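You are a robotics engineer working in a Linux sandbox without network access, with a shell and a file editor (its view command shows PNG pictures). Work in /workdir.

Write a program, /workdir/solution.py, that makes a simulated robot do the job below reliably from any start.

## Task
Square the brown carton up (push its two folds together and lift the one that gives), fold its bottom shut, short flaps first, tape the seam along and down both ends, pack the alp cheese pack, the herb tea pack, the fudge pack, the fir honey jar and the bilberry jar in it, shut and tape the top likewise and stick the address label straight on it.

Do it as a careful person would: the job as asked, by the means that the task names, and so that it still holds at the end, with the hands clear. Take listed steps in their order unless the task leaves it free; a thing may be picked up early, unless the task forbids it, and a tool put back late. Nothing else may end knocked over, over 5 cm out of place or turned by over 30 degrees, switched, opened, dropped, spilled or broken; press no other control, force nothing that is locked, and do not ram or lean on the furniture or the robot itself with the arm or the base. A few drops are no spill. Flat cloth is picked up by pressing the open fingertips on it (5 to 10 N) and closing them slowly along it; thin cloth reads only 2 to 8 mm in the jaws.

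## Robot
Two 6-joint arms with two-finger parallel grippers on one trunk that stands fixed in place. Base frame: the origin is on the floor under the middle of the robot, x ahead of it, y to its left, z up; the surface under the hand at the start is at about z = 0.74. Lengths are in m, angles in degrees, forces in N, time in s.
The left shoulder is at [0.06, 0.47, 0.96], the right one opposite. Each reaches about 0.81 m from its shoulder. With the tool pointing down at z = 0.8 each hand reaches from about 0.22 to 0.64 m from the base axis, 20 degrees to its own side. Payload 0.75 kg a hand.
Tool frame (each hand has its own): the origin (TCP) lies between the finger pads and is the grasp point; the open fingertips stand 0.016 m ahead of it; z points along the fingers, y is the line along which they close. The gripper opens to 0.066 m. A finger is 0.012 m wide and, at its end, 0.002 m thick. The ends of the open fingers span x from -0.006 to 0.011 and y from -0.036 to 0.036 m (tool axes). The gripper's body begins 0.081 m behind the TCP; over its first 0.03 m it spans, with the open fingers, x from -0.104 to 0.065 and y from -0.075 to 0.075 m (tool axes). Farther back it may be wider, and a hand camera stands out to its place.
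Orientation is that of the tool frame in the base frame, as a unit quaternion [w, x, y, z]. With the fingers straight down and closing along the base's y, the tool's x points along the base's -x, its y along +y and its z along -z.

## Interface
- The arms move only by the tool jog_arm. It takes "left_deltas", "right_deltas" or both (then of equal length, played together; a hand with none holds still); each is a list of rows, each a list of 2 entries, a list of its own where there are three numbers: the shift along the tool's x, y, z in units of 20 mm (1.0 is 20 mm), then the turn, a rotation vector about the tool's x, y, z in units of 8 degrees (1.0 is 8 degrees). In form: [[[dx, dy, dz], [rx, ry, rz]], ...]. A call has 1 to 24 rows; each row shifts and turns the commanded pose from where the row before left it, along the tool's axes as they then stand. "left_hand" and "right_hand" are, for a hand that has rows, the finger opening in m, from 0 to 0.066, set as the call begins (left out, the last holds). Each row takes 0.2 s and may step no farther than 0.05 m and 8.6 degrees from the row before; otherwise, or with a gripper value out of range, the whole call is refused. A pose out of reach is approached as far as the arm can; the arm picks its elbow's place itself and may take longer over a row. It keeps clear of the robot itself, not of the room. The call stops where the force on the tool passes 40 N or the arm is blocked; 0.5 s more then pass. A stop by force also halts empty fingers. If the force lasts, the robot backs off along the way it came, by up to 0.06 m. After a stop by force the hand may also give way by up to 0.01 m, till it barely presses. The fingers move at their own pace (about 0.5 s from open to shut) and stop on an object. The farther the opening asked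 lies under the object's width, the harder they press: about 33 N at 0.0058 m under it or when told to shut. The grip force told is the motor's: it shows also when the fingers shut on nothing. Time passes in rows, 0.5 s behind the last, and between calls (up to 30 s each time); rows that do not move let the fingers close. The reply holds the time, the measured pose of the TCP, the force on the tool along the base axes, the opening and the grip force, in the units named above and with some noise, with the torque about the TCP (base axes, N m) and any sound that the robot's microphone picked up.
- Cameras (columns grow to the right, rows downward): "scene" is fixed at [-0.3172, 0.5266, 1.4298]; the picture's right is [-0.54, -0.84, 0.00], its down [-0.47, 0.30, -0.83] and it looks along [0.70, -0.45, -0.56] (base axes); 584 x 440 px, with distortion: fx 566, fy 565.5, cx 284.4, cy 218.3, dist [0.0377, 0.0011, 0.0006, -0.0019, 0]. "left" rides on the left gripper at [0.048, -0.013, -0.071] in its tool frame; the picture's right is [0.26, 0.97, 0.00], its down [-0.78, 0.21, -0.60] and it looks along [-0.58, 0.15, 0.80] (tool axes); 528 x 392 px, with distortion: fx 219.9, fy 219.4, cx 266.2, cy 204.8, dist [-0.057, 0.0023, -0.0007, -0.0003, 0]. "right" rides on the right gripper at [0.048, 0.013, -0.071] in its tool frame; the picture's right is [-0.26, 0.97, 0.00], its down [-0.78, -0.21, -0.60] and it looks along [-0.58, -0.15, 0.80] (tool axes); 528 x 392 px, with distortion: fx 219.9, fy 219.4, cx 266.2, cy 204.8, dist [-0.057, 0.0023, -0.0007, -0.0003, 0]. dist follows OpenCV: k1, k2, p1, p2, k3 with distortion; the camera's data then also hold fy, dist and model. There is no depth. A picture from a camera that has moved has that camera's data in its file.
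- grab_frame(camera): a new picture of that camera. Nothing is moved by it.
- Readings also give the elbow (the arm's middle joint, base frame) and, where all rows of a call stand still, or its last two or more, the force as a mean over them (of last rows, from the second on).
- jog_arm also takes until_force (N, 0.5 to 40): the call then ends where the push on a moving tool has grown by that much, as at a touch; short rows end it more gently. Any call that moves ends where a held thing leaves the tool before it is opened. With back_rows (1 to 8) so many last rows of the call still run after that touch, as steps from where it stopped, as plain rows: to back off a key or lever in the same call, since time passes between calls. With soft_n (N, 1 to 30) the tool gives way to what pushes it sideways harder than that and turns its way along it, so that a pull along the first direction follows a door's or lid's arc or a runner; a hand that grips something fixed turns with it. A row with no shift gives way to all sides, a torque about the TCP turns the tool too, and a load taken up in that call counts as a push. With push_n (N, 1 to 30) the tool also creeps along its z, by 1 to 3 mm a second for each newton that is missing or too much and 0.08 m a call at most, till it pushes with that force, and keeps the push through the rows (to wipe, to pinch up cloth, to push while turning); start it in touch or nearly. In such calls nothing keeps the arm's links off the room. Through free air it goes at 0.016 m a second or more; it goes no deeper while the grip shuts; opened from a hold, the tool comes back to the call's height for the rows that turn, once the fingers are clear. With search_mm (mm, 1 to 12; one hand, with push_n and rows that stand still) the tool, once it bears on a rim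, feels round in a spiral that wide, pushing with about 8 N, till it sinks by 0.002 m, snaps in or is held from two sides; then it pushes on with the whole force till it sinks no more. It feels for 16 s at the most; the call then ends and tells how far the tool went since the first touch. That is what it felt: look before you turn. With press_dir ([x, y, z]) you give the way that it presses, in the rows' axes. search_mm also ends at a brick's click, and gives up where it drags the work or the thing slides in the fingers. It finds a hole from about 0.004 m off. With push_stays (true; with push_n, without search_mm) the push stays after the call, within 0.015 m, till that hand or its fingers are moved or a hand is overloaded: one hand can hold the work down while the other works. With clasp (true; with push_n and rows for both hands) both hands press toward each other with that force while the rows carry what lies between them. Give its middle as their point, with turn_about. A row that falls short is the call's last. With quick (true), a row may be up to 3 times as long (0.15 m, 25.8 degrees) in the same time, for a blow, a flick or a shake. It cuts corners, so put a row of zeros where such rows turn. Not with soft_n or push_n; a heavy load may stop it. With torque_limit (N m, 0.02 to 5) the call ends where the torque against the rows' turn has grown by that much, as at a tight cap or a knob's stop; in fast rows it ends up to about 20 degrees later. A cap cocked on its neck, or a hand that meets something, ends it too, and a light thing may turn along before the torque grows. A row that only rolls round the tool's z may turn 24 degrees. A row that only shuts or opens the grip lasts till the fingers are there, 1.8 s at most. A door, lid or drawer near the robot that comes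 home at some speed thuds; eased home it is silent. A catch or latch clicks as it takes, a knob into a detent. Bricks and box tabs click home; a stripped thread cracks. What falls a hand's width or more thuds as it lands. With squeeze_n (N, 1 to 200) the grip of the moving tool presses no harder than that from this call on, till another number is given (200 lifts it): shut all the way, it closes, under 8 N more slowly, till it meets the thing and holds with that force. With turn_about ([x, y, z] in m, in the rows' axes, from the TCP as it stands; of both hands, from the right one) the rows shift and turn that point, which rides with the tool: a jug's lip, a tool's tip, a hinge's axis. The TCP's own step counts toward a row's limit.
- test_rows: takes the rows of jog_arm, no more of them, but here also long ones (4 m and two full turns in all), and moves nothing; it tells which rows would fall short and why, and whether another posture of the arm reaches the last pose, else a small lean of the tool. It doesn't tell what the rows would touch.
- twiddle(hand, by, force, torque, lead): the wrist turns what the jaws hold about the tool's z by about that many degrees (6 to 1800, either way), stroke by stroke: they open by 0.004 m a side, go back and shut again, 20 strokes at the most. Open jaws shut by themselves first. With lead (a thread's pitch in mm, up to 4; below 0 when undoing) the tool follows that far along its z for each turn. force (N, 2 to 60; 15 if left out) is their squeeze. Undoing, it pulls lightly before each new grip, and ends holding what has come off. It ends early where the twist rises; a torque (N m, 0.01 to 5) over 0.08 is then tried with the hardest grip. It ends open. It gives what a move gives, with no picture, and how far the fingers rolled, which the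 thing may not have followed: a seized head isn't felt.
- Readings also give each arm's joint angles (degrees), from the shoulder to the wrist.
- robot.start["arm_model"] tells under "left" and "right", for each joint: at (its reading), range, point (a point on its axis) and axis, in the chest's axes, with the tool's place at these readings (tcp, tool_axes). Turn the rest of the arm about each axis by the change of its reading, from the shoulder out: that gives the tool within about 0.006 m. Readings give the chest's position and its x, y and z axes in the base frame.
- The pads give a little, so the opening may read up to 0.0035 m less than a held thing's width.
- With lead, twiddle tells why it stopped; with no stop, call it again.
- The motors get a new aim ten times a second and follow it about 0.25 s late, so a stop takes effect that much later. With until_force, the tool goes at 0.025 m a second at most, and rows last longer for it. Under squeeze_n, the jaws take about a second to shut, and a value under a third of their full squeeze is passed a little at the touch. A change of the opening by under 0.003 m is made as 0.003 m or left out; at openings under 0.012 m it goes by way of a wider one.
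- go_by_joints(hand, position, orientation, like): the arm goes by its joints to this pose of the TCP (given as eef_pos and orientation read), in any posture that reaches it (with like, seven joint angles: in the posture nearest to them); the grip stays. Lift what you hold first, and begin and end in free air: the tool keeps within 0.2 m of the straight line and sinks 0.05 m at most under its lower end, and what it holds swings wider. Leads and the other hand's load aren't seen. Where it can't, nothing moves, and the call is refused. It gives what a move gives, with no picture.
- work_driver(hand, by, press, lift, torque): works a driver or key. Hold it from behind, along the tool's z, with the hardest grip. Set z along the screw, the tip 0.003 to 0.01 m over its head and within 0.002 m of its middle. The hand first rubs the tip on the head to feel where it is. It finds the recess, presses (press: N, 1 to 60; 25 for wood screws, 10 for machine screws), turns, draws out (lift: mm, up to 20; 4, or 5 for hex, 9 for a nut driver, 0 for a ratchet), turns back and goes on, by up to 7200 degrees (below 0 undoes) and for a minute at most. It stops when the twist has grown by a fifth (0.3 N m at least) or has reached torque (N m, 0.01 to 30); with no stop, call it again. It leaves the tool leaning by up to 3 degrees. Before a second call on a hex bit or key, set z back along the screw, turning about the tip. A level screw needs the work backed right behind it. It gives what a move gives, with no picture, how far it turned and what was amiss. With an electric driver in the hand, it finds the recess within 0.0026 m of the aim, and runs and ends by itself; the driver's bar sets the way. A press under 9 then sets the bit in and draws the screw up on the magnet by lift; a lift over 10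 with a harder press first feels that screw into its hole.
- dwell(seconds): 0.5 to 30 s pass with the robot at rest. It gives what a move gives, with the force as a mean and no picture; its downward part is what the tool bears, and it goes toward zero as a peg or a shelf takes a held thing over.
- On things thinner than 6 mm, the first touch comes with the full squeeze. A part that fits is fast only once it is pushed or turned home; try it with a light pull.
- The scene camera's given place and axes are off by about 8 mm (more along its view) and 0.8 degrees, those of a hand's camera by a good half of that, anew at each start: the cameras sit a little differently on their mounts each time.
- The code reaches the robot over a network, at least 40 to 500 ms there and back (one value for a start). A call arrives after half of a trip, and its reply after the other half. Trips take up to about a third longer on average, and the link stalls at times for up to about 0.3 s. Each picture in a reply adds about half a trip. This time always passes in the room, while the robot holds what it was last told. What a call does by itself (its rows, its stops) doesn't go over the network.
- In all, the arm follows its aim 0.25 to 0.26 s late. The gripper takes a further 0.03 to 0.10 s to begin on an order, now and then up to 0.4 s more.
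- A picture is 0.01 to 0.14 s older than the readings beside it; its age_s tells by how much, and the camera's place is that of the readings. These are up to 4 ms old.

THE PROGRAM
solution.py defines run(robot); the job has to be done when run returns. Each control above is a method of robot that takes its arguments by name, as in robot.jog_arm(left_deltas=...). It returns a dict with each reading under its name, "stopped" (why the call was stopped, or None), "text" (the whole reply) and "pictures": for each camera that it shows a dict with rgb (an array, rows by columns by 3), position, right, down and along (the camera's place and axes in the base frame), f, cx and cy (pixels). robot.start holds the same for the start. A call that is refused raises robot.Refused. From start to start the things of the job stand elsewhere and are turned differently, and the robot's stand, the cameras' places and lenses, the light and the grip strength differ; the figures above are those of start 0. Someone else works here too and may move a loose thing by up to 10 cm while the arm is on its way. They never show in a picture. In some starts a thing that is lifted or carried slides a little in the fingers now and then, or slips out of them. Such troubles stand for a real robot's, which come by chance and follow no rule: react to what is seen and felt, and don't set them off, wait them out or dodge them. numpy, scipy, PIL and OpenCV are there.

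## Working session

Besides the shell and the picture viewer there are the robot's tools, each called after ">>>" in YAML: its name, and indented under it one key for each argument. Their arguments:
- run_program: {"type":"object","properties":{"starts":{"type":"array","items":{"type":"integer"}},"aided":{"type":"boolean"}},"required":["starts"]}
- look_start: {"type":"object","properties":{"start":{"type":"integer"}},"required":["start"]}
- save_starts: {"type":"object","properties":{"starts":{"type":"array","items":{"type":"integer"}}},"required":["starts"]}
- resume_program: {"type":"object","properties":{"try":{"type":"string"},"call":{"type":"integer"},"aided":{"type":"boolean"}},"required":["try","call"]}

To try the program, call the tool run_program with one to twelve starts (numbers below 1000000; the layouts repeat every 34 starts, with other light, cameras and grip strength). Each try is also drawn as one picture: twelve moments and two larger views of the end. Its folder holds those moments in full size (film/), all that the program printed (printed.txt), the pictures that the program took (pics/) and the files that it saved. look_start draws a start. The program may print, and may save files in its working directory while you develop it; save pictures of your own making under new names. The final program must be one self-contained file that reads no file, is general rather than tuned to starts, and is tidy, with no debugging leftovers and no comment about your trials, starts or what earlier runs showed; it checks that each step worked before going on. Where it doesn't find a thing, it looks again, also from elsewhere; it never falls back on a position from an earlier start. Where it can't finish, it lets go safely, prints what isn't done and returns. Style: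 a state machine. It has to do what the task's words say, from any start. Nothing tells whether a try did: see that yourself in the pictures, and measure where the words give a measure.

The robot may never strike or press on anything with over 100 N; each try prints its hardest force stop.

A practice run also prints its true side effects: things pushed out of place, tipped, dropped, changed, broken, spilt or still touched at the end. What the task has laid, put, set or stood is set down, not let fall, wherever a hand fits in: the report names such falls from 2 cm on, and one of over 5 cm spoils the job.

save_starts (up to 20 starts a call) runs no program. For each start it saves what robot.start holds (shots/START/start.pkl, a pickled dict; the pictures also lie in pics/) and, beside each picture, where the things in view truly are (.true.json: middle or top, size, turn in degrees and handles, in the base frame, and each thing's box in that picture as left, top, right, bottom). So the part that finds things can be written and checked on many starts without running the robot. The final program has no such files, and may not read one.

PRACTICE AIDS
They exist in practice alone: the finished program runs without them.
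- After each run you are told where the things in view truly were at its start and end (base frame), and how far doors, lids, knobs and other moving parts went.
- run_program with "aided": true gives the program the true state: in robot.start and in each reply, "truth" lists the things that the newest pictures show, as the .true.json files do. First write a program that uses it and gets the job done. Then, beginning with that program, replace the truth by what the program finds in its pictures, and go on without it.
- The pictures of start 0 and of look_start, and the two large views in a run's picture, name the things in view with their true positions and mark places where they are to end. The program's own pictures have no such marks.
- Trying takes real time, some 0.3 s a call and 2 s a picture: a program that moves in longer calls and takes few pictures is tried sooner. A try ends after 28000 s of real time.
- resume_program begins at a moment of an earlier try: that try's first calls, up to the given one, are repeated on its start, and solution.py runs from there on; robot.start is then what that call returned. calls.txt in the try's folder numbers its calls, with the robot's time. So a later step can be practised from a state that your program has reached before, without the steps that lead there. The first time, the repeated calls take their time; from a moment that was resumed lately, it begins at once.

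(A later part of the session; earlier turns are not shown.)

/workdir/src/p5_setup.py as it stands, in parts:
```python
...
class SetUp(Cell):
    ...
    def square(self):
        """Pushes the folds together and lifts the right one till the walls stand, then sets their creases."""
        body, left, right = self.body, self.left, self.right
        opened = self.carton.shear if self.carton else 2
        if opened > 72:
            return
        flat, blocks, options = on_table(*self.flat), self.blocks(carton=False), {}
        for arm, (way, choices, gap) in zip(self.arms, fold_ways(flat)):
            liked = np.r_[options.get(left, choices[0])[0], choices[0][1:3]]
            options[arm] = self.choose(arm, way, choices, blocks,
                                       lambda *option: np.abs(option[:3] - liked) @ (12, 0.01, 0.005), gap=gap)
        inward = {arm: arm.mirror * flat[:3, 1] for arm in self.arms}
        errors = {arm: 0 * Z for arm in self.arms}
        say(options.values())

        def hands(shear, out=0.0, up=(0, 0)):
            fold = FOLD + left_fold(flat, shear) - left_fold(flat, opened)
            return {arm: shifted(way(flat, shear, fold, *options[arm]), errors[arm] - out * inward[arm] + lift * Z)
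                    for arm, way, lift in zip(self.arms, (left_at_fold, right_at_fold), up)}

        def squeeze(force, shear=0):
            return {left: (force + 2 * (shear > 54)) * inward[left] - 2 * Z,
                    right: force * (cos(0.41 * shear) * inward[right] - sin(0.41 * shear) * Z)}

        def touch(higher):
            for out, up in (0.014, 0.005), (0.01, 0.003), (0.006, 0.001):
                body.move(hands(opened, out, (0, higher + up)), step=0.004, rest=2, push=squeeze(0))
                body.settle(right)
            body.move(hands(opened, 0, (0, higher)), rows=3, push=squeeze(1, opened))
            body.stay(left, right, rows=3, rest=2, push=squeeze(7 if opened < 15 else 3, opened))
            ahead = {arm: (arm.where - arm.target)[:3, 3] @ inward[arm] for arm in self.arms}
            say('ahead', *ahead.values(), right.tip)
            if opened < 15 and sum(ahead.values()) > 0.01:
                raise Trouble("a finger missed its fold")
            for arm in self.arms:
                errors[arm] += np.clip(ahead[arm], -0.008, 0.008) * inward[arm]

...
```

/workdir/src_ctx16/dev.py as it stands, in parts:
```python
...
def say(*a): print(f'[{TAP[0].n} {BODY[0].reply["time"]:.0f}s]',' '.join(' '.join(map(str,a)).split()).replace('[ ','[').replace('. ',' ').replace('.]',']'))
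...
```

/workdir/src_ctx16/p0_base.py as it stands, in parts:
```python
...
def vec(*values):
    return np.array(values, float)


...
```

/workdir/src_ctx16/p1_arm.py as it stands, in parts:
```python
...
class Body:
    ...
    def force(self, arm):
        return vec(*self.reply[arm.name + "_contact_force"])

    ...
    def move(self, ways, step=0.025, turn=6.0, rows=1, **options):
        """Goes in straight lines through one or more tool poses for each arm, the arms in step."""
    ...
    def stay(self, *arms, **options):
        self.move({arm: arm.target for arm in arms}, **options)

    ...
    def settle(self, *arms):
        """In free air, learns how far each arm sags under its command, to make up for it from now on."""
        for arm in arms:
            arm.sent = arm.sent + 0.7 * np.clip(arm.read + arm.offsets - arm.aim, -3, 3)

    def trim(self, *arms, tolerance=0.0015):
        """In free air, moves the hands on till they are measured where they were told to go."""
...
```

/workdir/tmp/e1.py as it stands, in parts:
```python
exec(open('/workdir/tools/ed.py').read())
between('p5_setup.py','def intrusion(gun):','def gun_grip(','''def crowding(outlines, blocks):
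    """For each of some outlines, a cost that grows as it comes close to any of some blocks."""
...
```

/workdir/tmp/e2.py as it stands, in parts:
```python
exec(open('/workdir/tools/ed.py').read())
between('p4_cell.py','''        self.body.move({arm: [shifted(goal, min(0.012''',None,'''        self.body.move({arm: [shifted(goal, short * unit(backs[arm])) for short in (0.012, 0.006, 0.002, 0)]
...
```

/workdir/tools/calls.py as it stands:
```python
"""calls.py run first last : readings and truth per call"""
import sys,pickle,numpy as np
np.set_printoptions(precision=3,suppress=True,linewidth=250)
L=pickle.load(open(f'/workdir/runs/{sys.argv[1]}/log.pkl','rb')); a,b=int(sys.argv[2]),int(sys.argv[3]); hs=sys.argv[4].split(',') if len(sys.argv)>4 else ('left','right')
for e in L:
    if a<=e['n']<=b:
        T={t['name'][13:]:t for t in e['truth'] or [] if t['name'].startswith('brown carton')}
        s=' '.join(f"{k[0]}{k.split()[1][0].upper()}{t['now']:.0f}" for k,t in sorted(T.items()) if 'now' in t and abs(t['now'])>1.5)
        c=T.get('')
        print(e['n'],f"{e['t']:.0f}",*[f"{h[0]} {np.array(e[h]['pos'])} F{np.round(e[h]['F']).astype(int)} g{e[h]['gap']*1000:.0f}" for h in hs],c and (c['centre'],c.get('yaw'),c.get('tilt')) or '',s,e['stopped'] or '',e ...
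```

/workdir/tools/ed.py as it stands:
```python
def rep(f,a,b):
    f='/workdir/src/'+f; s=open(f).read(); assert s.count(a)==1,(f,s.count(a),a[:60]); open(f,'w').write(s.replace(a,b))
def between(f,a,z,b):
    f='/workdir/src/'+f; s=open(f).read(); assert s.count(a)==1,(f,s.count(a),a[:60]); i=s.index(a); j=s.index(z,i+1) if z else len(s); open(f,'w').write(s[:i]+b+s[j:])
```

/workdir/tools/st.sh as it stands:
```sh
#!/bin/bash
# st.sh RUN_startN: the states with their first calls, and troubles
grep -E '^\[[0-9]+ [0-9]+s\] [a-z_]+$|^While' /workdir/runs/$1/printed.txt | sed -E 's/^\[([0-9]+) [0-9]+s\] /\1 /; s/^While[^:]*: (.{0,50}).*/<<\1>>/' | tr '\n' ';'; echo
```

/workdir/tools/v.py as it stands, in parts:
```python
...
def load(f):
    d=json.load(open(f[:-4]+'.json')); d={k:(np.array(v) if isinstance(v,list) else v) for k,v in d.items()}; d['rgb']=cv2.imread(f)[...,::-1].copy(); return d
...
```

```bash
cd /workdir; cat > tmp/sq2.py <<'EOF'
import glob,pickle,re,numpy as np
for d in sorted(glob.glob('/workdir/runs/0[5-7]*_start*')):
    try: P=open(d+'/printed.txt').read().splitlines(); L={e['n']:e for e in pickle.load(open(d+'/log.pkl','rb'))}
    except Exception: continue
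    for i,l in enumerate(P):
        m=re.match(r'\[(\d+) \d+s\] table ',l)
        if not m: continue
        n=int(m.group(1))
        if n+5 not in L or n-1 not in L: continue
        opt=[p for p in P[max(0,i-3):i] if 'dict_values' in p]
        z0=min(L[k]['left']['pos'][2] for k in range(n-3,n) if k in L)
        print(d[-11:].lstrip('s/'),n,opt and opt[-1].split('dict_values')[1][2:].split(')')[0],' '.join(f"{(L[k]['left']['pos'][2]-z0)*1000:.1f}/{L[k]['left']['F'][2]:.0f}" for k in range(n,n+8) if k in L),'|',P[i+1][-70:][:60] if 'ahead' not in P[i+1] else ' '.join(x[:6] for x in P[i+1].split()[3:5]))
EOF
python3 tmp/sq2.py | tail -50
```

```text
051_start7 60 (-0.025, 18, -20, 180 0.3/2 0.7/-2 0.8/5 0.9/2 0.9/1 0.9/1 0.8/-1 0.6/5 | [65 112s] lag 10 -0.0004 9.0
052_start7 60 (-0.025, 18, -20, 180 0.3/2 0.9/-1 1.0/5 1.2/4 1.2/4 1.0/4 1.0/3 0.8/8 | [65 114s] lag 10 0.0008 2.0
053_start19 46 (0.025, 26, -20, 0 0.3/-2 0.6/-2 3.9/1 3.4/2 3.9/-1 4.1/0 4.0/1 3.7/-2 | [51 74s] lag 10 0.0009 8.1
054_start19 49 (0.025, 26, -20, 0 0.3/-1 0.6/-3 3.8/2 3.0/2 3.4/0 2.9/2 2.8/1 2.2/4 | [55 88s] lag 0.0023 28.4
054_start4 64 (0, 26, 0, 180 0.1/-1 0.2/-4 2.2/10 2.4/5 2.8/4 2.4/6 1.6/5 0.6/3 | [70 107s] lag 0.0001 30.5
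055_start4 64 (0, 26, 0, 180 0.3/-2 0.5/-3 2.4/9 2.5/7 2.5/6 2.5/5 2.2/4 1.6/2 | [70 106s] lag -0.0003 30.8
056_start19 65 (0.025, 35, -20, 0 0.2/-0 0.3/-2 3.6/1 2.8/3 2.9/2 3.1/1 1.5/2 2.4/2 | [71 104s] lag -0.0292 2.0
056_start19 99 (0, 26, -20, 180 0.1/-0 0.4/-2 0.6/6 0.6/5 0.6/7 0.7/3 0.2/4 0.3/4 | [105 156s] lag 0.0022 29.1
056_start4 65 (0, 26, 0, 180 -0.1/-3 0.5/-3 3.2/0 1.9/2 1.8/1 2.1/0 1.5/0 2.1/0 | [71 108s] lag -0.0002 30.7
057_start19 66 (0.025, 35, -20, 0 0.2/-1 0.3/-3 1.6/1 1.7/0 1.7/0 1.8/1 2.0/1 0.3/3 | [72 106s] lag 0.0019 28.6
057_start4 65 (0, 26, 0, 180 0.2/-3 0.3/-4 5.2/2 5.7/1 8.3/0 8.3/1 7.6/2 | [71 111s] lag -0.0218 2.0
057_start8 79 (0, 35, -20, 180 0.8/-3 0.6/-3 4.0/4 3.5/2 4.3/1 4.2/0 3.7/1 2.6/4 | [85 136s] lag -0.001 31.1
058_start19 69 (0.025, 35, -20, 0 0.4/0 0.4/-1 0.5/-0 0.5/-2 1.4/1 1.4/-1 1.6/0 1.8/-0 | -0.002 0.0015
058_start4 70 (0, 26, 0, 180 1.0/-4 0.9/-2 1.0/-2 1.2/-2 2.6/9 2.6/7 2.7/5 2.6/2 | 0.0010 -0.000
058_start8 82 (0, 35, -20, 180 0.4/-1 0.4/-2 0.6/6 0.8/5 0.9/4 0.7/2 0.6/4 0.1/3 | 0.0007 -0.001
070_start0 70 (0, 35, 20, 180 0.8/-4 0.5/-2 0.6/-3 0.6/-2 3.1/7 2.9/4 3.8/2 4.6/2 | 0.0020 -0.004
070_start14 64 (0.025, 35, 0, 0 0.3/-3 0.1/-2 0.1/-2 0.0/-2 1.3/-1 0.2/-2 0.3/-3 0.3/-3 | 0.0076 0.0138
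070_start19 74 (0.025, 35, -20, 0 0.4/9 0.5/6 0.5/6 0.5/5 0.6/4 0.6/6 0.4/2 0.4/2 | -0.003 0.0020
070_start20 66 (0, 35, 0, 0 0.5/1 0.5/1 0.5/-1 0.6/-1 1.1/-1 2.6/1 2.6/2 2.6/1 | 0.0082 0.0130
070_start20 98 (0, 35, 0, 0 0.5/-3 0.3/-1 0.3/-1 0.4/-1 0.5/-1 0.3/-2 0.7/-1 0.9/0 | 0.0099 0.0135
070_start20 131 (0, 35, 0, 0 0.4/-2 0.7/-1 0.7/-0 0.5/-0 1.6/-2 0.5/-0 0.4/-2 0.6/-1 | 0.0088 0.0139
070_start20 163 (0, 35, 0, 0 0.4/-2 0.4/0 0.4/-2 0.4/-0 0.5/0 0.9/-1 0.8/-3 0.9/-2 | -0.005 0.0012
070_start8 82 (0, 35, -20, 180 0.7/-3 0.5/-2 0.5/-3 0.5/-3 3.1/4 3.2/2 3.7/1 3.9/1 | 0.0005 -0.003
071_start0 86 (0, 35, -20, 180 0.5/-0 0.5/1 0.5/-2 0.5/-2 0.2/6 0.5/3 0.5/2 0.6/0 | -0.002 0.0001
071_start13 54 (0, 35, 20, 180 0.4/-3 0.9/-2 1.0/-3 1.0/-2 0.1/7 0.3/4 0.3/2 0.7/-0 | -0.000 -0.000
071_start14 85 (0.025, 35, -20, 0 0.9/-3 1.4/-2 1.5/-2 1.6/-2 3.1/1 4.2/1 5.8/-3 78.2/-2 | 0.0066 0.0133
071_start14 121 (0.025, 35, -20, 0 0.2/-1 0.4/0 0.4/-0 0.4/-0 0.1/6 0.1/3 0.1/2 0.4/0 | -0.004 -0.000
071_start20 66 (0, 35, 0, 0 0.4/4 0.4/4 0.4/2 0.4/2 0.7/7 1.2/-0 5.1/7 70.5/-2 | 0.0078 0.0115
071_start20 91 (0, 35, 0, 0 0.3/-1 0.4/-0 0.4/-1 0.4/-1 0.5/2 0.4/-0 0.4/0 1.2/-1 | -0.003 0.0030
071_start27 140 (0, 35, 0, 180 0.2/-2 0.5/-2 0.6/1 0.5/2 0.4/3 0.6/0 0.6/1 0.6/0 | -0.003 0.0016
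071_start3 94 (0, 35, 0, 180 0.6/-3 0.5/-1 0.5/-1 0.4/3 0.4/4 0.4/1 0.7/0 1.0/-2 | -0.001 -0.001
071_start7 64 (-0.025, 26, -20, 0 0.6/-3 0.8/-2 0.9/-2 1.0/-2 0.4/9 0.4/4 0.5/3 0.5/0 | -0.001 -0.002
071_start7 107 (0.025, 26, 0, 180 0.7/-2 0.9/-3 1.0/-2 1.0/-2 0.6/8 0.4/3 0.4/1 1.1/0 | -0.000 0.0006
071_start8 128 (-0.025, 35, 0, 180 1.1/-2 0.8/-2 0.8/-2 0.9/6 1.0/5 1.3/3 1.9/3 2.5/0 | 0.0011 -0.002
073_start0 87 (-0.025, 35, 0, 180 0.8/-3 0.5/-2 0.6/4 0.9/2 1.0/4 1.3/3 1.2/0 1.8/1 | -0.000 -0.002
073_start1 65 (-0.025, 18, -20, 180 2.2/-3 0.1/-1 2.3/1 0.3/2 0.2/2 0.2/1 0.2/2 0.1/1 | -0.002 -0.000
073_start14 85 (0.025, 35, -20, 0 0.7/-3 0.4/-2 1.6/-1 3.7/0 2.2/6 2.2/5 2.1/4 2.7/2 | -0.001 2.9368
073_start19 72 (0.025, 35, -20, 0 1.6/-3 0.5/-3 1.0/-1 2.4/0 2.5/2 3.4/1 3.3/-0 3.4/-0 | -0.001 -0.001
073_start2 82 (0, 35, 20, 0 0.6/-2 0.3/-3 1.4/1 0.3/16 2.9/0 4.9/7 71.6/-2 71.5/-3 |  are from after the stop); the commanded pose is now the mea
073_start2 106 (0, 35, 20, 0 0.4/-0 0.3/-1 0.2/17 3.5/7 7.5/4 71.4/-3 71.3/-2 71.3/-3 |  are from after the stop); the commanded pose is now the mea
073_start2 129 (0, 35, 20, 0 0.4/-2 0.9/-1 0.7/18 3.5/1 5.2/4 71.2/-3 71.1/-3 71.1/-3 |  are from after the stop); the commanded pose is now the mea
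073_start2 153 (0, 35, 20, 0 3.0/-4 1.2/-4 2.6/1 0.5/2 0.9/2 1.2/4 3.7/2 13.3/2 | 0.0022 -0.004
073_start20 66 (0, 35, 0, 0 0.4/2 1.0/1 0.8/0 0.7/4 0.5/5 0.6/0 2.5/-0 2.3/-0 | -0.003 0.0026
073_start27 116 (0, 35, 0, 180 0.1/0 0.0/2 0.1/6 -0.1/9 0.0/8 0.4/8 0.3/4 0.4/2 | -0.002 -0.001
073_start5 166 (0, 26, 20, 180 0.1/-2 0.1/-1 0.2/0 1.1/1 1.2/2 0.9/1 1.5/-1 0.5/-1 | -0.005 0.0018
073_start6 69 (0.025, 26, -20, 180 0.2/-1 0.3/1 2.0/2 0.3/4 0.4/3 0.3/4 0.3/4 0.1/7 | -0.001 0.0001
073_start7 64 (-0.025, 26, -20, 0 0.4/-3 0.3/-1 1.7/0 0.2/8 0.3/7 1.4/2 3.8/6 75.6/-2 | 0.0068 0.0133
073_start7 104 (0.025, 35, 0, 0 0.6/-4 0.3/-1 1.1/2 0.3/8 0.4/10 0.4/3 0.1/2 1.1/-0 | -0.001 0.0025
073_start8 155 (0, 26, 0, 180 0.4/-1 0.6/1 0.6/7 0.3/8 0.6/8 0.8/6 1.0/4 1.4/2 | 0.0006 -0.001
073_start9 121 (0.025, 26, -20, 180 -0.2/-2 0.1/2 0.0/8 0.2/9 0.0/10 0.0/5 -0.2/-0 -0.3/0 | -0.004 -0.000
```

```bash
cd /workdir; python3 tools/calls.py 073_start2 170 177 right | cut -c1-230; echo; python3 tools/calls.py 073_start7 58 72 left,right | cut -c1-200; grep -n "" runs/073_start7/printed.txt | sed -n 8,26p | cut -c1-200; ls runs/073_start2/pics | sed -n '/17[0-9]/p'; ls runs/073_start2/film
```

```text
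170 246 r [ 0.484 -0.083  0.943] F[ 3  0 10] g65 ([0.425, 0.029, 0.742], -73.0, 0) bW96 lW84  
171 252 r [ 0.484 -0.084  0.943] F[ 2 -1  8] g65 ([0.425, 0.029, 0.742], -73.0, 0) bW96 lW84  
172 257 r [ 0.484 -0.084  0.943] F[ 3 -1  8] g65 ([0.425, 0.03, 0.742], -73.0, 0) bW96 lW84  
173 262 r [0.44  0.046 0.866] F[-4 -6  2] g66 ([0.363, 0.231, 0.742], -75.0, 0) bW132 lW48  
174 266 r [0.44  0.047 0.866] F[-3 -5  1] g66 ([0.363, 0.231, 0.742], -75.0, 0) bW132 lW48  
175 270 r [ 0.485 -0.078  0.984] F[ 2  3 -2] g66 ([0.362, 0.232, 0.742], -75.0, 0) bW146 lW34  
176 272 r [ 0.429 -0.116  1.068] F[ 0  1 -1] g66 ([0.362, 0.232, 0.742], -75.0, 0) bW146 lW34  

61 92 l [0.413 0.257 0.758] F[-5  2  2] g0 r [ 0.491 -0.145  0.762] F[-5 -4  2] g66 ([0.444, 0.122, 0.742], -85.0, 0) bW178 lW2  
62 93 l [0.413 0.256 0.755] F[-6  4  6] g0 r [ 0.491 -0.144  0.76 ] F[-5 -5  4] g66 ([0.444, 0.122, 0.742], -85.0, 0) bW178 lW2  
63 94 l [0.413 0.256 0.755] F[-11   8  16] g0 r [ 0.492 -0.144  0.76 ] F[-8 -9 11] g66 ([0.444, 0.122, 0.742], -85.0, 0) bW178 lW2  
64 95 l [0.413 0.256 0.755] F[ 4 -1 -3] g0 r [ 0.491 -0.144  0.76 ] F[-2 -1  0] g66 ([0.444, 0.122, 0.742], -85.0, 0) bW178 lW2  
65 96 l [0.41  0.262 0.755] F[ 4 -4 -1] g0 r [ 0.489 -0.151  0.765] F[ 5  4 -3] g66 ([0.444, 0.122, 0.742], -85.0, 0) bW178 lW2  
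66 98 l [0.413 0.26  0.757] F[-4  1  0] g0 r [ 0.489 -0.148  0.767] F[-3 -1  0] g66 ([0.444, 0.122, 0.742], -85.0, 0) bW178 lW2  
67 99 l [0.411 0.258 0.755] F[-7  7  8] g0 r [ 0.494 -0.141  0.774] F[-5 -3  0] g66 ([0.444, 0.122, 0.742], -85.0, 0) bW178 lW2  
68 100 l [0.413 0.254 0.755] F[-6  7  7] g0 r [ 0.493 -0.134  0.773] F[-4 -3  2] g66 ([0.444, 0.122, 0.742], -85.0, 0) bW178 lW2  
69 102 l [0.413 0.243 0.756] F[-3  2  2] g0 r [ 0.487 -0.123  0.774] F[-4 -3  1] g66 ([0.443, 0.114, 0.742], -84.0, 0) bW178 lW2  
70 103 l [0.412 0.239 0.759] F[-7  0  6] g14 r [ 0.487 -0.121  0.775] F[-1 -2 -1] g66 ([0.442, 0.102, 0.742], -83.0, 0) bW178 lW2  
71 106 l [0.418 0.259 0.831] F[ 0 -1 -2] g15 r [ 0.487 -0.135  0.851] F[-1  0 -3] g66 ([0.442, 0.102, 0.742], -83.0, 0) bW178 lW2  
72 107 l [0.418 0.259 0.831] F[ 0  0 -2] g15 r [ 0.487 -0.135  0.852] F[ 0  0 -2] g66 ([0.442, 0.102, 0.742], -83.0, 0) bW178 lW2  
8:[56 84s] square
9:[56 84s] dict_values([(-0.025, 26, -20, 0), (0.018, -15, 0, 0)])
10:[60 90s] confirm carton [0.001 -0.001] 0.91 216
11:[64 95s] table [0 0 0.001] [0 0 0.001]
12:[69 102s] ahead 0.006857270739962708 0.013309462563081707 [0.495 -0.116 0.764]
13:While trying to square the carton up: a finger missed its fold.
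14:[69 102s] TROUBLE [('square', 1657), ('<genexpr>', 1657), ('gives', 1632)]
15:[73 108s] make_room
16:[76 110s] thing tape gun [0.567 -0.325 1.953] ([0.412, -0.282, 0.769], 2.0)
17:[80 113s] flat [0.459 0.02 7.627] 0.9
18:[84 117s] confirm tape gun [0.001 0 ] 0.78 562
19:[94 130s] thing tape gun [0.549 -0.334 1.461] ([0.392, -0.292, 0.769], 2.0)
20:[94 130s] square
21:[94 130s] dict_values([(0.025, 35, 0, 0), (0.018, 0, 0, 0)])
22:[98 134s] confirm carton [-0 0.001] 0.87 250
23:[104 141s] table [0 0 0.001] [0 0 0.001]
24:[109 149s] ahead -0.0019260475836460726 0.0025062555922310695 [0.5 -0.147 0.758]
25:[113 155s] lag 0.0014 28.2
26:[119 162s] press 6 [6.6 1 8.7]
00_0s.png
01_22s.png
02_46s.png
03_84s.png
04_98s.png
05_117s.png
06_146s.png
07_162s.png
08_182s.png
09_234s.png
10_285s.png
11_316s.png
```

```bash
cd /workdir; cat > tmp/sq3.py <<'EOF'
import glob,pickle,re,numpy as np
for d in sorted(glob.glob('/workdir/runs/07*_start*')):
    try: P=open(d+'/printed.txt').read().splitlines(); L={e['n']:e for e in pickle.load(open(d+'/log.pkl','rb'))}
    except Exception: continue
    for i,l in enumerate(P):
        m=re.match(r'\[(\d+) \d+s\] table ',l)
        if not m: continue
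        n=int(m.group(1))
        if n+5 not in L or n-1 not in L or 'ahead' not in P[i+1]: continue
        z0=min(L[k]['right']['pos'][2] for k in range(n-3,n) if k in L)
        print(d[-11:].lstrip('s/'),n,' '.join(f"{(L[k]['right']['pos'][2]-z0)*1000:.1f}" for k in range(n,n+6) if k in L),'|',' '.join(x[:6] for x in P[i+1].split()[3:5]),[p.split('] ')[-1][:22] for p in P[i+2:i+5] if 'lag' in p or 'missed' in p or 'ahead' in p])
EOF
python3 tmp/sq3.py | tail -50
```

```text
070_start0 70 0.4 1.2 8.2 7.4 7.7 17.5 | 0.0020 -0.004 ['lag -0.0021 31.7']
070_start14 64 0.5 2.0 7.0 10.8 20.8 8.0 | 0.0076 0.0138 ['ahead -0.0005244776396', 'lag 0.0013 29.0']
070_start19 74 0.0 5.6 6.3 8.8 14.7 19.3 | -0.003 0.0020 ['lag 0.0005 29.5']
070_start20 66 0.6 5.6 6.5 11.5 21.8 7.4 | 0.0082 0.0130 ['ahead 0.00831834991667', 'ahead 0.00907499162869', 'ahead 0.00920086779258']
070_start20 98 1.3 8.8 5.3 9.0 20.6 8.0 | 0.0099 0.0135 ['ahead 0.00934490850411', 'ahead 0.00915938542278', 'ahead 0.01036866700670']
070_start20 131 0.3 7.0 7.5 12.1 20.2 8.0 | 0.0088 0.0139 ['ahead 0.01005315972743', 'ahead 0.00822918606442', 'ahead 0.00883273089881']
070_start20 163 1.2 8.3 6.5 9.2 11.7 19.7 | -0.005 0.0012 ['lag -0.0017 31.4']
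070_start8 82 2.3 10.5 7.4 9.0 10.2 19.2 | 0.0005 -0.003 ['lag -0.001 31.1']
071_start0 86 0.6 8.1 8.0 12.0 12.1 11.9 | -0.002 0.0001 ['lag -0.0002 29.4']
071_start13 54 4.0 11.2 7.9 8.9 9.9 10.5 | -0.000 -0.000 ['lag -0.0011 31.0']
071_start14 85 0.4 4.9 5.6 13.1 16.3 18.9 | 0.0066 0.0133 ['While trying to square']
071_start14 121 0.6 1.6 3.3 4.6 10.3 10.6 | -0.004 -0.000 ['lag -0.0008 30.1']
071_start20 66 0.2 4.0 6.1 7.3 14.0 17.1 | 0.0078 0.0115 ['While trying to square']
071_start20 91 0.2 4.4 4.4 4.9 9.3 9.2 | -0.003 0.0030 ['lag -0.0026 32.0']
071_start27 140 0.3 6.8 7.3 7.6 16.2 19.6 | -0.003 0.0016 ['lag 0.0038 25.5']
071_start3 94 0.3 6.0 8.9 9.7 10.1 16.4 | -0.001 -0.001 ['lag -0.0009 30.6']
071_start7 64 0.0 1.3 9.5 8.2 11.6 12.7 | -0.001 -0.002 ['lag 0.0125 2.0', 'ahead -0.0001501588984', 'lag 0.0129 2.0']
071_start7 107 2.1 2.6 0.9 4.3 12.0 12.0 | -0.000 0.0006 ['lag 0.0115 2.0', 'ahead -0.0001312564910', 'lag 0.0035 27.4']
071_start8 128 0.6 4.7 8.5 10.5 11.6 20.3 | 0.0011 -0.002 ['lag -0.0025 31.6']
073_start0 87 0.6 15.4 13.1 12.2 10.3 9.5 | -0.000 -0.002 ['lag 0.0019 28.7']
073_start1 65 0.6 13.5 12.4 9.3 7.5 7.7 | -0.002 -0.000 ['lag 0.0006 30.8']
073_start14 85 0.4 11.3 15.9 12.5 8.7 9.0 | -0.001 2.9368 ['lag 0.0014 28.8']
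073_start19 72 1.9 5.7 8.6 13.4 10.7 10.5 | -0.001 -0.001 ['lag 0.0023 29.2']
073_start2 153 0.1 6.0 10.2 11.1 9.7 9.1 | 0.0022 -0.004 ['lag -0.002 33.6']
073_start20 66 0.4 7.4 14.1 9.6 9.5 9.5 | -0.003 0.0026 ['lag 0.0019 29.4']
073_start27 116 0.3 12.7 10.6 8.0 6.8 6.9 | -0.002 -0.001 ['lag -0.0012 31.3']
073_start5 166 0.2 11.3 14.4 10.1 8.2 8.5 | -0.005 0.0018 ['lag 0.0012 29.8']
073_start6 69 0.7 12.4 13.7 10.3 8.4 7.8 | -0.001 0.0001 ['lag 0.001 29.6']
073_start7 64 0.1 5.1 6.9 13.5 12.7 14.0 | 0.0068 0.0133 ['While trying to square']
073_start7 104 0.2 5.6 6.5 12.3 9.0 9.0 | -0.001 0.0025 ['lag 0.0014 28.2']
073_start8 155 0.5 7.4 7.2 7.5 10.4 10.1 | 0.0006 -0.001 ['lag -0.0028 32.6']
073_start9 121 0.4 12.5 11.2 9.1 8.2 7.9 | -0.004 -0.000 ['lag -0.0006 30.5']
```

```bash
cd /workdir; python3 - <<'EOF'
import cv2,glob
fs=sorted(glob.glob('runs/073_start2/pics/*'))
print([f.split('/')[-1] for f in fs if f.endswith('png')][-16:])
a=cv2.imread('runs/073_start2/film/09_234s.png'); b=cv2.imread('runs/073_start2/film/10_285s.png'); print(a.shape)
cv2.imwrite('tmp/m.png',cv2.hconcat([a,b]))
EOF
```

```text
['163_right.png', '164_scene.png', '166_left.png', '167_right.png', '168_scene.png', '202_left.png', '203_right.png', '204_scene.png', '210_right.png', '211_scene.png', '213_left.png', '214_right.png', '215_scene.png', '217_left.png', '218_right.png', '219_scene.png']
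(400, 640, 3)
```

View /workdir/tmp/m.png

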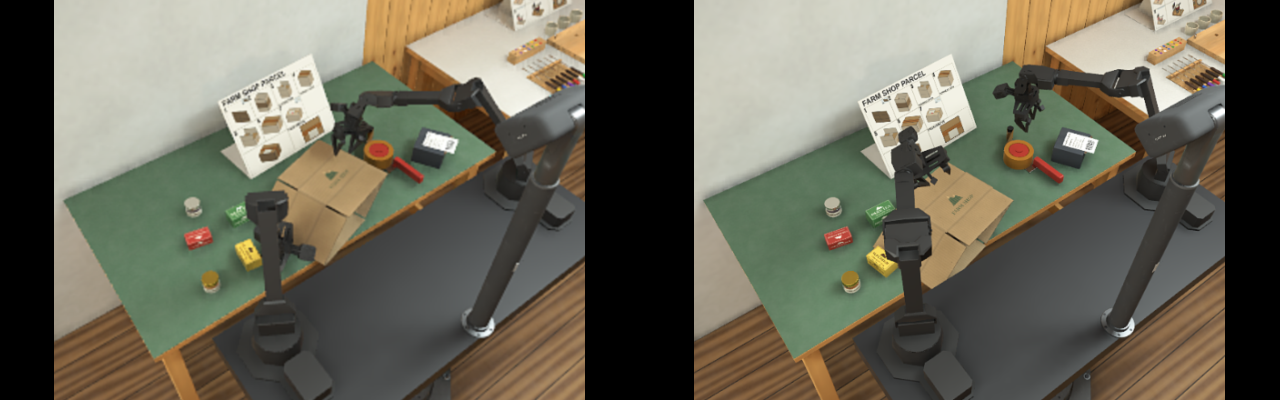

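```bash
cd /workdir; cat > tmp/e3.py <<'EOF'
exec(open('/workdir/tools/ed.py').read())
between('p5_setup.py','''        def touch(higher):''','''            body.stay(left, right, rows=3, rest=2, push=squeeze(7''','''        def edge_in(out, up, force):
            """The left fingertips slide over the table, and are raised a little where they stick on it."""
            for _ in range(3):
                body.move(hands(opened, out, (0, up)), step=0.003, rest=2, push=squeeze(force, opened))
                if body.force(left)[2] < 13:
                    break
                say('stuck', body.force(left))
                errors[left] += 0.0012 * Z
                body.move(hands(opened, out + 0.005, (0, up)), step=0.004, rest=0)

        def touch(higher):
            for out, up in (0.014, 0.005), (0.01, 0.003), (0.006, 0.001):
                edge_in(out, higher + up, 0)
                body.settle(right)
            say('right high', (right.where - right.target)[2, 3])
            if (right.where - right.target)[2, 3] > 0.003:
                body.trim(right)
            edge_in(0, higher, 1)
''')
rep('p5_setup.py','''            liked = np.r_[options.get(left, choices[0])[0], choices[0][1:3]]''',
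'''            liked = vec(options.get(left, choices[0])[0], choices[0][1] - 9 * (self.attempt % 2), choices[0][2])''')
EOF
python3 tmp/e3.py; bash tools/st.sh 073_start5; grep -n "" runs/073_start5/printed.txt | cut -c1-200 | sed -n 1,45p
```

```text
0 survey;<<the herb tea pack was not found.>>;41 survey;<<the herb tea pack was not found.>>;82 survey;119 gather;119 make_room;156 square;187 true_up;191 stand_up;211 fold_short_flaps;247 fold_long_flaps;266 place_for_taping;285 fetch_gun;<<the arm stopped: stopped in row 7 (right hand): th>>;297 fetch_gun;310 tape;376 return_gun;382 check_tape;392 turn_over;415 align;438 splay;464 pick;475 put;495 pick;519 put;538 pick;<<the fudge pack has been moved.>>;567 pick;587 put;<<the fudge pack does not go down into its slot.>>;603 put;620 pick;632 put;652 pick;<<the bilberry jar was not found.>>;671 pick;<<the bilberry jar was not found.>>;690 pick;<<the bilberry jar was not found.>>;709 pick;<<the bilberry jar was not found.>>;728 give_up;730 end;
1:[0 0s] survey
2:[37 62s] thing herb tea pack False ([0.541, 0.388, 0.762], -117.0)
3:[37 62s] thing herb tea pack False ([0.541, 0.388, 0.762], -117.0)
4:While trying to find the things on the table: the herb tea pack was not found.
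5:[37 62s] TROUBLE [('survey', 1237)]
6:[41 82s] survey
7:[78 144s] thing herb tea pack False ([0.541, 0.388, 0.762], -117.0)
8:[78 144s] thing herb tea pack False ([0.541, 0.388, 0.762], -117.0)
9:While trying to find the things on the table: the herb tea pack was not found.
10:[78 144s] TROUBLE [('survey', 1237)]
11:[82 161s] survey
12:[119 223s] gather
13:[119 223s] make_room
14:[122 239s] thing tape gun [0.539 -0.282 4.805] ([0.382, -0.243, 0.769], 5.0)
15:[126 243s] flat [0.374 0.05 -0.149] 0.9
16:[130 254s] confirm tape gun [0.001 -0 ] 0.72 309
17:[138 268s] thing tape gun [0.56 -0.306 5.517] ([0.4, -0.269, 0.769], 6.0)
18:[142 273s] confirm carton [-0 -0.001] 0.82 138
19:[156 294s] flat [0.435 0.051 -9.649] 0.95
20:[156 294s] square
21:[156 294s] dict_values([(0, 26, 20, 180), (-0.018, 0, 0, 0)])
22:[160 299s] confirm carton [-0 -0.001] 0.86 154
23:[166 308s] table [0 0 0.001] [0 0 0.002]
24:[171 316s] ahead -0.005099976726269287 0.0018185811960838769 [0.393 -0.115 0.759]
25:[175 323s] lag 0.0012 29.8
26:[181 332s] press 6 [1.9 -0.4 6 ]
27:[182 334s] press 9 [3.8 -1 12.6]
28:[187 354s] true_up
29:[191 357s] box [0.415 0.012 0.828] az 81 sh 91 [-0 1 0 0] sup 0.92 | true [0.411 0.012 0.829] az 81 up 0.00 bW89 lW91 rW91
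30:[191 357s] box [0.415 0.013 0.828] az 81 sh 91 [-0 1 0 0] sup 0.93 | true [0.411 0.012 0.829] az 81 up 0.00 bW89 lW91 rW91
31:[191 357s] stand_up
32:[197 372s] confirm carton [0.004 -0.001] 0.79 370
33:[211 401s] box [0.344 -0.036 0.882] az 155 sh 87 [1 1 1 1] sup 0.88 | true [0.337 -0.037 0.881] az 154 up -1.00 bW93 lW87 rW87
34:[211 401s] fold_short_flaps
35:[215 404s] box [0.344 -0.036 0.882] az 155 sh 87 [1 1 1 0] sup 0.88 | true [0.337 -0.037 0.881] az 154 up -1.00 bW93 lW87 rW87
36:[215 404s] flaps [0 1.087 -2 0.425]
37:[215 404s] box [0.344 -0.036 0.882] az 155 sh 87 [-0 0 -2 0] sup 0.87 | true [0.337 -0.037 0.881] az 154 up -1.00 bW93 lW87 rW87
38:[215 404s] dict_values([(0, 0.1, 0, 135), (0, 0.35, 0.5, 315)]) 1.21
39:[220 416s] confirm carton [-0 -0.001] 0.77 344
40:[226 433s] held [0.341 -0.036 0.881] az 154 up -1.00 bW92 lB148 lW88 rB140 rW88 [array([5., 3., 2]), array([0., 4., 9])]
41:[232 439s] box [0.344 -0.038 0.882] az 154 sh 88 [91 -0 86 -1] sup 0.85 | true [0.339 -0.037 0.881] az 154 up -1.00 bW92 lB88 lW88 rB83 rW88
42:[232 439s] flaps [84 -0.379 80 -1.314]
43:[232 439s] box [0.345 -0.038 0.882] az 154 sh 88 [84 -1 80 -1] sup 0.84 | true [0.339 -0.037 0.881] az 154 up -1.00 bW92 lB88 lW88 rB83 rW88
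44:[232 439s] dict_values([(0, 0.35, 0, 135), (0, 0.1, 0, 315)]) 1.0
45:[236 448s] confirm carton [0 0.001] 0.69 301
```

```bash
cd /workdir; sed -n 1,341p src/p2_eye.py | sed -n '1,235p'; sed -n 1,60p tools/off.py | cut -c1-260
```

```text
# ---------------------------------------------------------------- seeing

# Colours as ranges of log(R/G), log(B/G) and log(G), each measured from the colour of the table.
COLOURS = {
    "table": ((-0.1, -0.1, -1.5), (0.11, 0.1, 0.8)),
    "card": ((0.3, -2.5, -1.6), (1.25, 0.05, 1.2)),
    "yellow": ((0.12, -3, -1.2), (0.6, -0.3, 1.5)),
    "red": ((0.52, -0.16, -2), (3, 0.5, 1)),
    "orange": ((0.53, -3, -2), (3, -0.17, 1)),
    "green": ((-1, -1, -1.5), (0.1, -0.08, 1)),
    "white": ((0.1, 0, 0.08), (0.42, 0.45, 2)),
}


class Camera:
    def __init__(self, name, arm=None):
        self.name, self.arm = name, arm
        self.correction = np.zeros(6)       # how it sits off its given place: a shift and a rotation vector
        self.table_colour = np.zeros(3)


def nudge(error):
    return pose(error[:3], rotation(error[3:]))


class View:
    """An undistorted picture, where it was taken from, and which parts of it the arms hide."""

    def __init__(self, camera, picture, arms, gaps):
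        self.camera = camera
        self.focus = vec(picture["f"], picture.get("fy", picture["f"]))
        self.centre = vec(picture["cx"], picture["cy"])
        matrix = np.eye(3)
        matrix[[0, 1], [0, 1]], matrix[:2, 2] = self.focus, self.centre
        self.rgb = cv2.undistort(np.ascontiguousarray(picture["rgb"]), matrix, vec(*picture.get("dist", [0] * 5)))
        self.mount = pose(picture["position"], Rotation.from_matrix(
            np.column_stack([picture["right"], picture["down"], picture["along"]])).as_matrix())
        if camera.arm:
            self.read = camera.arm.read
            self.mount = np.linalg.inv(camera.arm.tool(self.read)) @ self.mount
        hidden = cv2.dilate((self.rgb.max(2) == 0).astype(np.uint8), np.ones((3, 3)))
        for arm, gap in zip(arms, gaps):
            self.blank_out(hidden, arm, gap)
        self.open = (hidden == 0).astype(np.float32)
        self.brightness = np.log(self.rgb.sum(2) + 30.0).astype(np.float32)
        self.roughness = cv2.morphologyEx(cv2.GaussianBlur(self.brightness, (0, 0), 0.8), cv2.MORPH_GRADIENT, np.ones((3, 3)))
        self.maps = {}

    def blank_out(self, hidden, arm, gap):
        if arm is self.camera.arm:
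            for side in (-1, 1):
                outline = [(a * width, side * (gap / 2 + y), z) for z, width, thick in FINGER_OUTLINE
                           for a in (-1, 1) for y in (-0.003, thick)]
                local = within(self.mount, outline)
                local[:, 2] = np.maximum(local[:, 2], 0.004)
                cv2.fillConvexPoly(hidden, cv2.convexHull(self.pixels(local).astype(np.int32)), 1)
            return
        centres, radii = arm.balls(arm.read + arm.offsets, gap, NO_LOAD)
        for point, radius in zip(within(self.frame(), centres[0]), radii + 0.012):
            if point[2] > 0.03:
                size = self.focus[0] * radius * np.linalg.norm(point) / point[2] ** 2
                cv2.circle(hidden, self.pixels(point).astype(int).tolist(), int(min(size, 300)), 1, -1)

    def frame(self, offsets=None, correction=None):
        camera = self.camera
        placed = self.mount @ nudge(camera.correction if correction is None else correction)
        if camera.arm:
            return camera.arm.tool(self.read + (camera.arm.offsets if offsets is None else offsets)) @ placed
        return placed

    def pixels(self, local):
        return local[..., :2] / np.maximum(local[..., 2:], 1e-3) * self.focus + self.centre

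    def rays(self, pixels):
        return np.column_stack([(pixels - self.centre) / self.focus, np.ones(len(pixels))])

    @staticmethod
    def sample(image, pixels):
        return map_coordinates(image, [pixels[..., 1], pixels[..., 0]], order=1)

    def tones(self):
        logs = np.log(cv2.GaussianBlur(self.rgb.astype(np.float32), (0, 0), 0.7) + 4)
        red, green, blue = np.moveaxis(logs, 2, 0)
        return np.dstack([red - green, blue - green, green]) - self.camera.table_colour.astype(np.float32)

    def likeness(self, colour):
        """How well each pixel fits a named colour, from 0 to 1."""
        if colour == "anything" and colour not in self.maps:
            self.maps[colour] = cv2.morphologyEx(1 - self.likeness("table"), cv2.MORPH_CLOSE, np.ones((5, 5)))
        if colour not in self.maps:
            low, high = np.array(COLOURS[colour], np.float32)
            tones = self.tones()
            inside = np.minimum(tones - low, high - tones) / np.array([0.12, 0.12, 0.3], np.float32)
            self.maps[colour] = np.clip(inside.min(2) + 0.5, 0, 1)
        return self.maps[colour]

    def shows(self, local):
        """Whether points before the camera are in plain view."""
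        return (self.sample(self.open, self.pixels(local)) > 0.9) & (local[..., 2] > 0.03)

    def seen(self, colour, points):
        """The likeness at points in the room, and whether each of them is in plain view."""
        local = within(self.frame(), points)
        return self.sample(self.likeness(colour), self.pixels(local)), self.shows(local)


FINGER_OUTLINE = [(0.019, 0.011, 0.005), (-0.04, 0.032, 0.028), (-0.058, 0.034, 0.03)]


def balance(camera, views):
    """Learns the colour of the table in a camera's pictures, against which all other colours are judged."""
    camera.table_colour = np.zeros(3)
    tones = np.concatenate([view.tones()[view.open > 0][::7] for view in views if view.camera is camera])
    camera.table_colour = np.median(tones[(tones[:, 0] + tones[:, 1] < -0.28) & (tones[:, 2] > 3.7)], 0)


# A shape is an array of parallelograms, each given by a corner and the two sides that leave it.

def placed(frame, shape):
    moved = shape @ frame[:3, :3].T
    moved[:, 0] += frame[:3, 3]
    return moved


def plate(low, high):
    """A level rectangle at the height of high."""
    return np.array([[(low[0], low[1], high[2]), (high[0] - low[0], 0, 0), (0, high[1] - low[1], 0)]], float)


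def cuboid(low, high):
    low, sides = vec(*low), np.diag(vec(*high) - low)
    return np.array([(low + far * sides[k], sides[k - 1], sides[k - 2]) for k in range(3) for far in (0, 1)])


def disc(x, y, z, radius):
    rim = np.array([(x, y, z) + radius * 1.013 * heading(a) for a in np.arange(17) * 22.5])
    return np.array([(rim[k], rim[k + 1] - rim[k], rim[k + 9] - rim[k]) for k in range(8)])


def cylinder(radius, low, high):
    rim = np.array([radius * 1.013 * heading(a) + low * Z for a in np.arange(17) * 22.5])
    return np.concatenate([disc(0, 0, high, radius), [(a, b - a, (high - low) * Z) for a, b in zip(rim, rim[1:])]])


def first_hit(shape, rays):
    """The depth at which each ray from the origin first meets a shape."""
    corner, a, b = shape[:, 0], shape[:, 1], shape[:, 2]
    normal = np.cross(a, b)
    scale = (normal * normal).sum(1, keepdims=True)
    depth = (corner * normal).sum(1) / (rays @ normal.T + 1e-15)
    hit = depth > 0
    for dual in np.cross(b, normal) / scale, np.cross(normal, a) / scale:
        hit &= np.abs(depth * (rays @ dual.T) - (corner * dual).sum(1) - 0.5) <= 0.5
    return np.where(hit, depth, np.inf).min(1)


def rim_marks(shape, spacing):
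    """Marks along the sides of all faces: the face, and the weights of its corner and sides for place and way."""
    faces, places, ways = [], [], []
    for face, sides in enumerate(np.linalg.norm(shape[:, 1:], axis=2)):
        for k, far in itertools.product((0, 1), (0, 1)):
            count = int(sides[k] / spacing) + 1
            weights = np.ones((count, 3))
            weights[:, 1 + k], weights[:, 2 - k] = (np.arange(count) + 0.5) / count, far
            faces += [face] * count
            places.append(weights)
            ways += [np.eye(3)[1 + k]] * count
    return np.array(faces), np.vstack(places), np.array(ways)


def edges_in_sight(view, frame, shape, marks, hiders=(), creases=False):
    """The marks on a shape's outline (and creases): their numbers, their places before the camera, their
    outward normals in the picture, and which of them are on the outline."""
    faces, places, ways = marks
    shape = placed(np.linalg.inv(frame), shape)
    local = np.einsum("nk,nkj->nj", places, shape[faces])
    pixels = view.pixels(local)
    way = view.pixels(local + 0.001 * unit(np.einsum("nk,nkj->nj", ways, shape[faces]))) - pixels
    index = np.flatnonzero((local[:, 2] > 0.04)
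                           & (np.linalg.norm(way, axis=1) > 0.0003 * view.focus[0] / np.abs(local[:, 2])))
    depth, pixels, normals = local[index, 2], pixels[index], unit(way[index])[:, ::-1] * (1, -1)
    ahead, behind = (np.isfinite(first_hit(shape, view.rays(pixels + k * normals))) for k in (0.7, -0.7))
    normals[ahead] *= -1
    outline = ahead != behind
    keep = outline & np.isinf(first_hit(shape, view.rays(pixels + 3.5 * normals)))
    if creases:
        keep |= ahead & behind & (first_hit(shape, view.rays(pixels)) > depth - 0.008)
    if len(hiders):
        nearer = [first_hit(placed(np.linalg.inv(frame), hiders), view.rays(pixels + k * normals)) for k in (-3, 3)]
        keep &= np.minimum(*nearer) > depth
    return index[keep], local[index[keep]], normals[keep], outline[keep]


def outline_score(views, colour, shape, shifts):
    """For each of several shifts of a shape, how well the colour lies inside its outline and not outside."""
    score = 0
    for view in views:
        frame = view.frame()
        _, local, normals, _ = edges_in_sight(view, frame, shape, rim_marks(shape, 0.025))
        points, outward = carry(frame, local) + shifts[:, None], normals @ frame[:3, :2].T
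        (inner, inner_clear), (outer, outer_clear) = (view.seen(colour, points + k * outward) for k in (-0.012, 0.012))
        score = score + ((1.3 * inner - outer - 0.3) * inner_clear * outer_clear).sum(1)
    return score


def face_score(view, shape, face):
    """How well a picture bears out a face of a shape: edges along its free sides speak for it, edges within it against."""
    frame, marks = view.frame(), rim_marks(shape, 0.006)
    marks = [part[(marks[0] == face) & (marks[1][:, 2] > 0.3)] for part in marks]
    _, local, normals, _ = edges_in_sight(view, frame, shape, marks, creases=True)
    lines = view.pixels(local)[:, None] + np.arange(-3, 4)[:, None] * normals[:, None]
    levels = view.sample(view.brightness, lines)[(view.sample(view.open, lines) > 0.9).all(1)]
    sides = np.abs(levels[:, 2:] - levels[:, :-2]).max(1, initial=0)
    shape = placed(np.linalg.inv(frame), shape)
    local = vec(*itertools.product([1], np.linspace(0.05, 0.95, 12), np.linspace(0.25, 0.9, 5))) @ shape[face]
    pixels = view.pixels(local)
    shown = view.shows(local) & (first_hit(shape, view.rays(pixels)) > local[:, 2] - 0.008)
    inside = view.sample(view.roughness, pixels[shown])
    return np.minimum(sides / 0.2, 1).sum() - 0.55 * len(sides) - 0.35 * np.minimum(inside / 0.2, 1).sum()


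def find_edges(view, frame, shape, marks, colour, reach, hiders, creases):
    """Pairs the marks in view with edges in a picture.

    Returns their numbers, their normals, how far out each one's edge lies, the trust in that, and which are outline.
    """
    index, local, normals, outline = edges_in_sight(view, frame, shape, marks, hiders, creases)
    keep = view.sample(view.open, view.pixels(local)) > 0.9
    index, depth, pixels, normals, outline = (a[keep] for a in (index, local[:, 2], view.pixels(local), normals, outline))
    if not len(index):
        return index, normals, np.zeros(0), np.zeros(0), outline
    span = int(np.clip(reach * view.focus[0] / np.median(depth), 3, 45))
    steps = np.arange(-span - 3, span + 4)
    lines = pixels[:, None] + steps[:, None] * normals[:, None]
"""offline access to a run's pictures"""
import sys,glob,json,pickle,time,os
exec(''.join(open(f).read() for f in sorted(glob.glob('/workdir/src/p[0-9]_*.py'))))
np.set_printoptions(precision=3,suppress=True,linewidth=220)
def rawpic(f):
    d=json.load(open(f[:-4]+'.json')); d['rgb']=cv2.imread(f)[...,::-1].copy(); return d
class Rig:
    def __init__(s,run):
        s.dir=f'/workdir/runs/{run}'; s.shots=pickle.load(open(s.dir+'/shots.pkl','rb'))
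        files=sorted((f for f in glob.glob(s.dir+'/pics/*.png') if not os.path.basename(f).startswith('000_')),key=lambda f:int(os.path.basename(f).split('_')[0]))
        s.files=files[len(files)-len(s.shots):]
        s.arms=[Arm('left'),Arm('right')]; s.cams=[Camera('left',s.arms[0]),Camera('right',s.arms[1]),Camera('scene')]
        s.truth={t['name']:t for e in s.shots for t in e['truth'] or []}
    def view(s,k):
        e=s.shots[k]
        for a,q,l in zip(s.arms,e['read'],e['load']): a.read=q; a.load=l
        v=View([c for c in s.cams if c.name==e['cam']][0],rawpic(s.files[k]),s.arms,e['gap']); v.truth={t['name']:t for t in e['truth'] or []}; v.n=e['n']; return v
def flat_true(T):
    c=T['brown carton']; a=c['yaw']+90; return np.r_[(vec(*c['centre'])-0.085*heading(a+90))[:2],a]
def draw(v,shapes,colour=None,col=(255,0,255)):
    im=v.rgb[...,::-1].copy()
    if colour: im=(im*(0.35+0.65*v.likeness(colour)[...,None])).astype(np.uint8)
    im[(v.open==0)&(np.indices(v.open.shape).sum(0)%4==0)]=(160,60,0)
    for sh in shapes:
        f,p,w=rim_marks(sh,0.006); loc=placed(np.linalg.inv(v.frame()),sh); P=np.einsum('nk,nkj->nj',p,loc[f]); u=v.pixels(P)
        ok=(P[:,2]>0.02)&(first_hit(loc,v.rays(u))>P[:,2]-0.006)
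        for x,y in u[ok]:
            if 0<=x<im.shape[1]-1 and 0<=y<im.shape[0]-1: cv2.circle(im,(int(round(x*8)),int(round(y*8))),7,col,-1,cv2.LINE_AA,3)
    return im
def sheet(ims,cols,scale=0.6,name='/workdir/tmp/m.png'):
    w,h=int(528*scale),int(392*scale); ims=[cv2.resize(i,(w,h),interpolation=cv2.INTER_AREA) for i in ims]; ims+=[ims[0]*0]*(-len(ims)%cols)
    cv2.imwrite(name,np.vstack([np.hstack(ims[i:i+cols]) for i in range(0,len(ims),cols)]))
def survey(st):
    cal=pickle.load(open('/workdir/tmp/cal.pkl','rb'))[st]; r=Rig(f'044_start{st}')
    for a,o in zip(r.arms,cal[0]): a.offsets=o
    for c,(k,t) in zip(r.cams,cal[1]): c.correction,c.table_colour=k,t
    r.V=[r.view(k) for k in range(len(r.shots))]; r.flat=cal[2]; r.fix=on_table(*cal[2])@np.linalg.inv(on_table(*flat_true(r.truth))); return r
def crop(v,shapes,centre,size=0.2,out=380,colour=None):
    loc=within(v.frame(),centre); u=v.pixels(loc); k=out/(2*size*v.focus[0]/np.linalg.norm(loc)); M=np.array([[k,0,out/2-k*u[0]],[0,k,out/2-k*u[1]]])
    im=v.rgb[...,::-1]
    if colour: im=(im*(0.35+0.65*v.likeness(colour)[...,None])).astype(np.uint8)
    im=cv2.warpAffine(np.ascontiguousarray(im),M,(out,out),flags=cv2.INTER_CUBIC)
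    for sh in shapes:
        f,p,w=rim_marks(sh,size/35); L=placed(np.linalg.inv(v.frame()),sh); P=np.einsum('nk,nkj->nj',p,L[f]); q=v.pixels(P)
        ok=(P[:,2]>0.02)&(first_hit(L,v.rays(q))>P[:,2]-0.004)
        for x,y in np.clip(q[ok]*k+M[:,2],-99,9999): cv2.circle(im,(int(x*8),int(y*8)),7,(255,255,0),-1,cv2.LINE_AA,3)
    return im
def tiles(ims,cols,name='/workdir/tmp/m.png'):
    ims=list(ims)+[ims[0]*0]*(-len(ims)%cols); cv2.imwrite(name,np.vstack([np.hstack(ims[i:i+cols]) for i in range(0,len(ims),cols)]))
def nearest(V,p,n):
    def cost(v):
        loc=within(v.frame(),p); return np.linalg.norm(loc)/v.focus[0]*220+9*(v.sample(v.open,v.pixels(loc)[None])[0]<.9 or loc[2]<0)+0.2*np.linalg.norm(loc[:2])/np.linalg.norm(loc)
    return sorted(V,key=cost)[:n]
import types
def fake(st,cls):
    sys.path.insert(0,'/workdir/tools'); import layouts as LY
    L=pickle.load(open('/workdir/tmp/lay.pkl','rb'))[st]; T={**L['T'],**LY.layout(st)}; c=cls(types.SimpleNamespace(start=pickle.load(open(f'/workdir/shots/{st}/start.pkl','rb'))))
    o,_,_,a=LY.carton(T); c.flat=np.r_[o,a]; c.loose=[]; c.missing=[]
    for g in c.goods+[c.gun,c.label]:
        t=T.get(g.name if g is not c.gun else 'red tape gun')
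```

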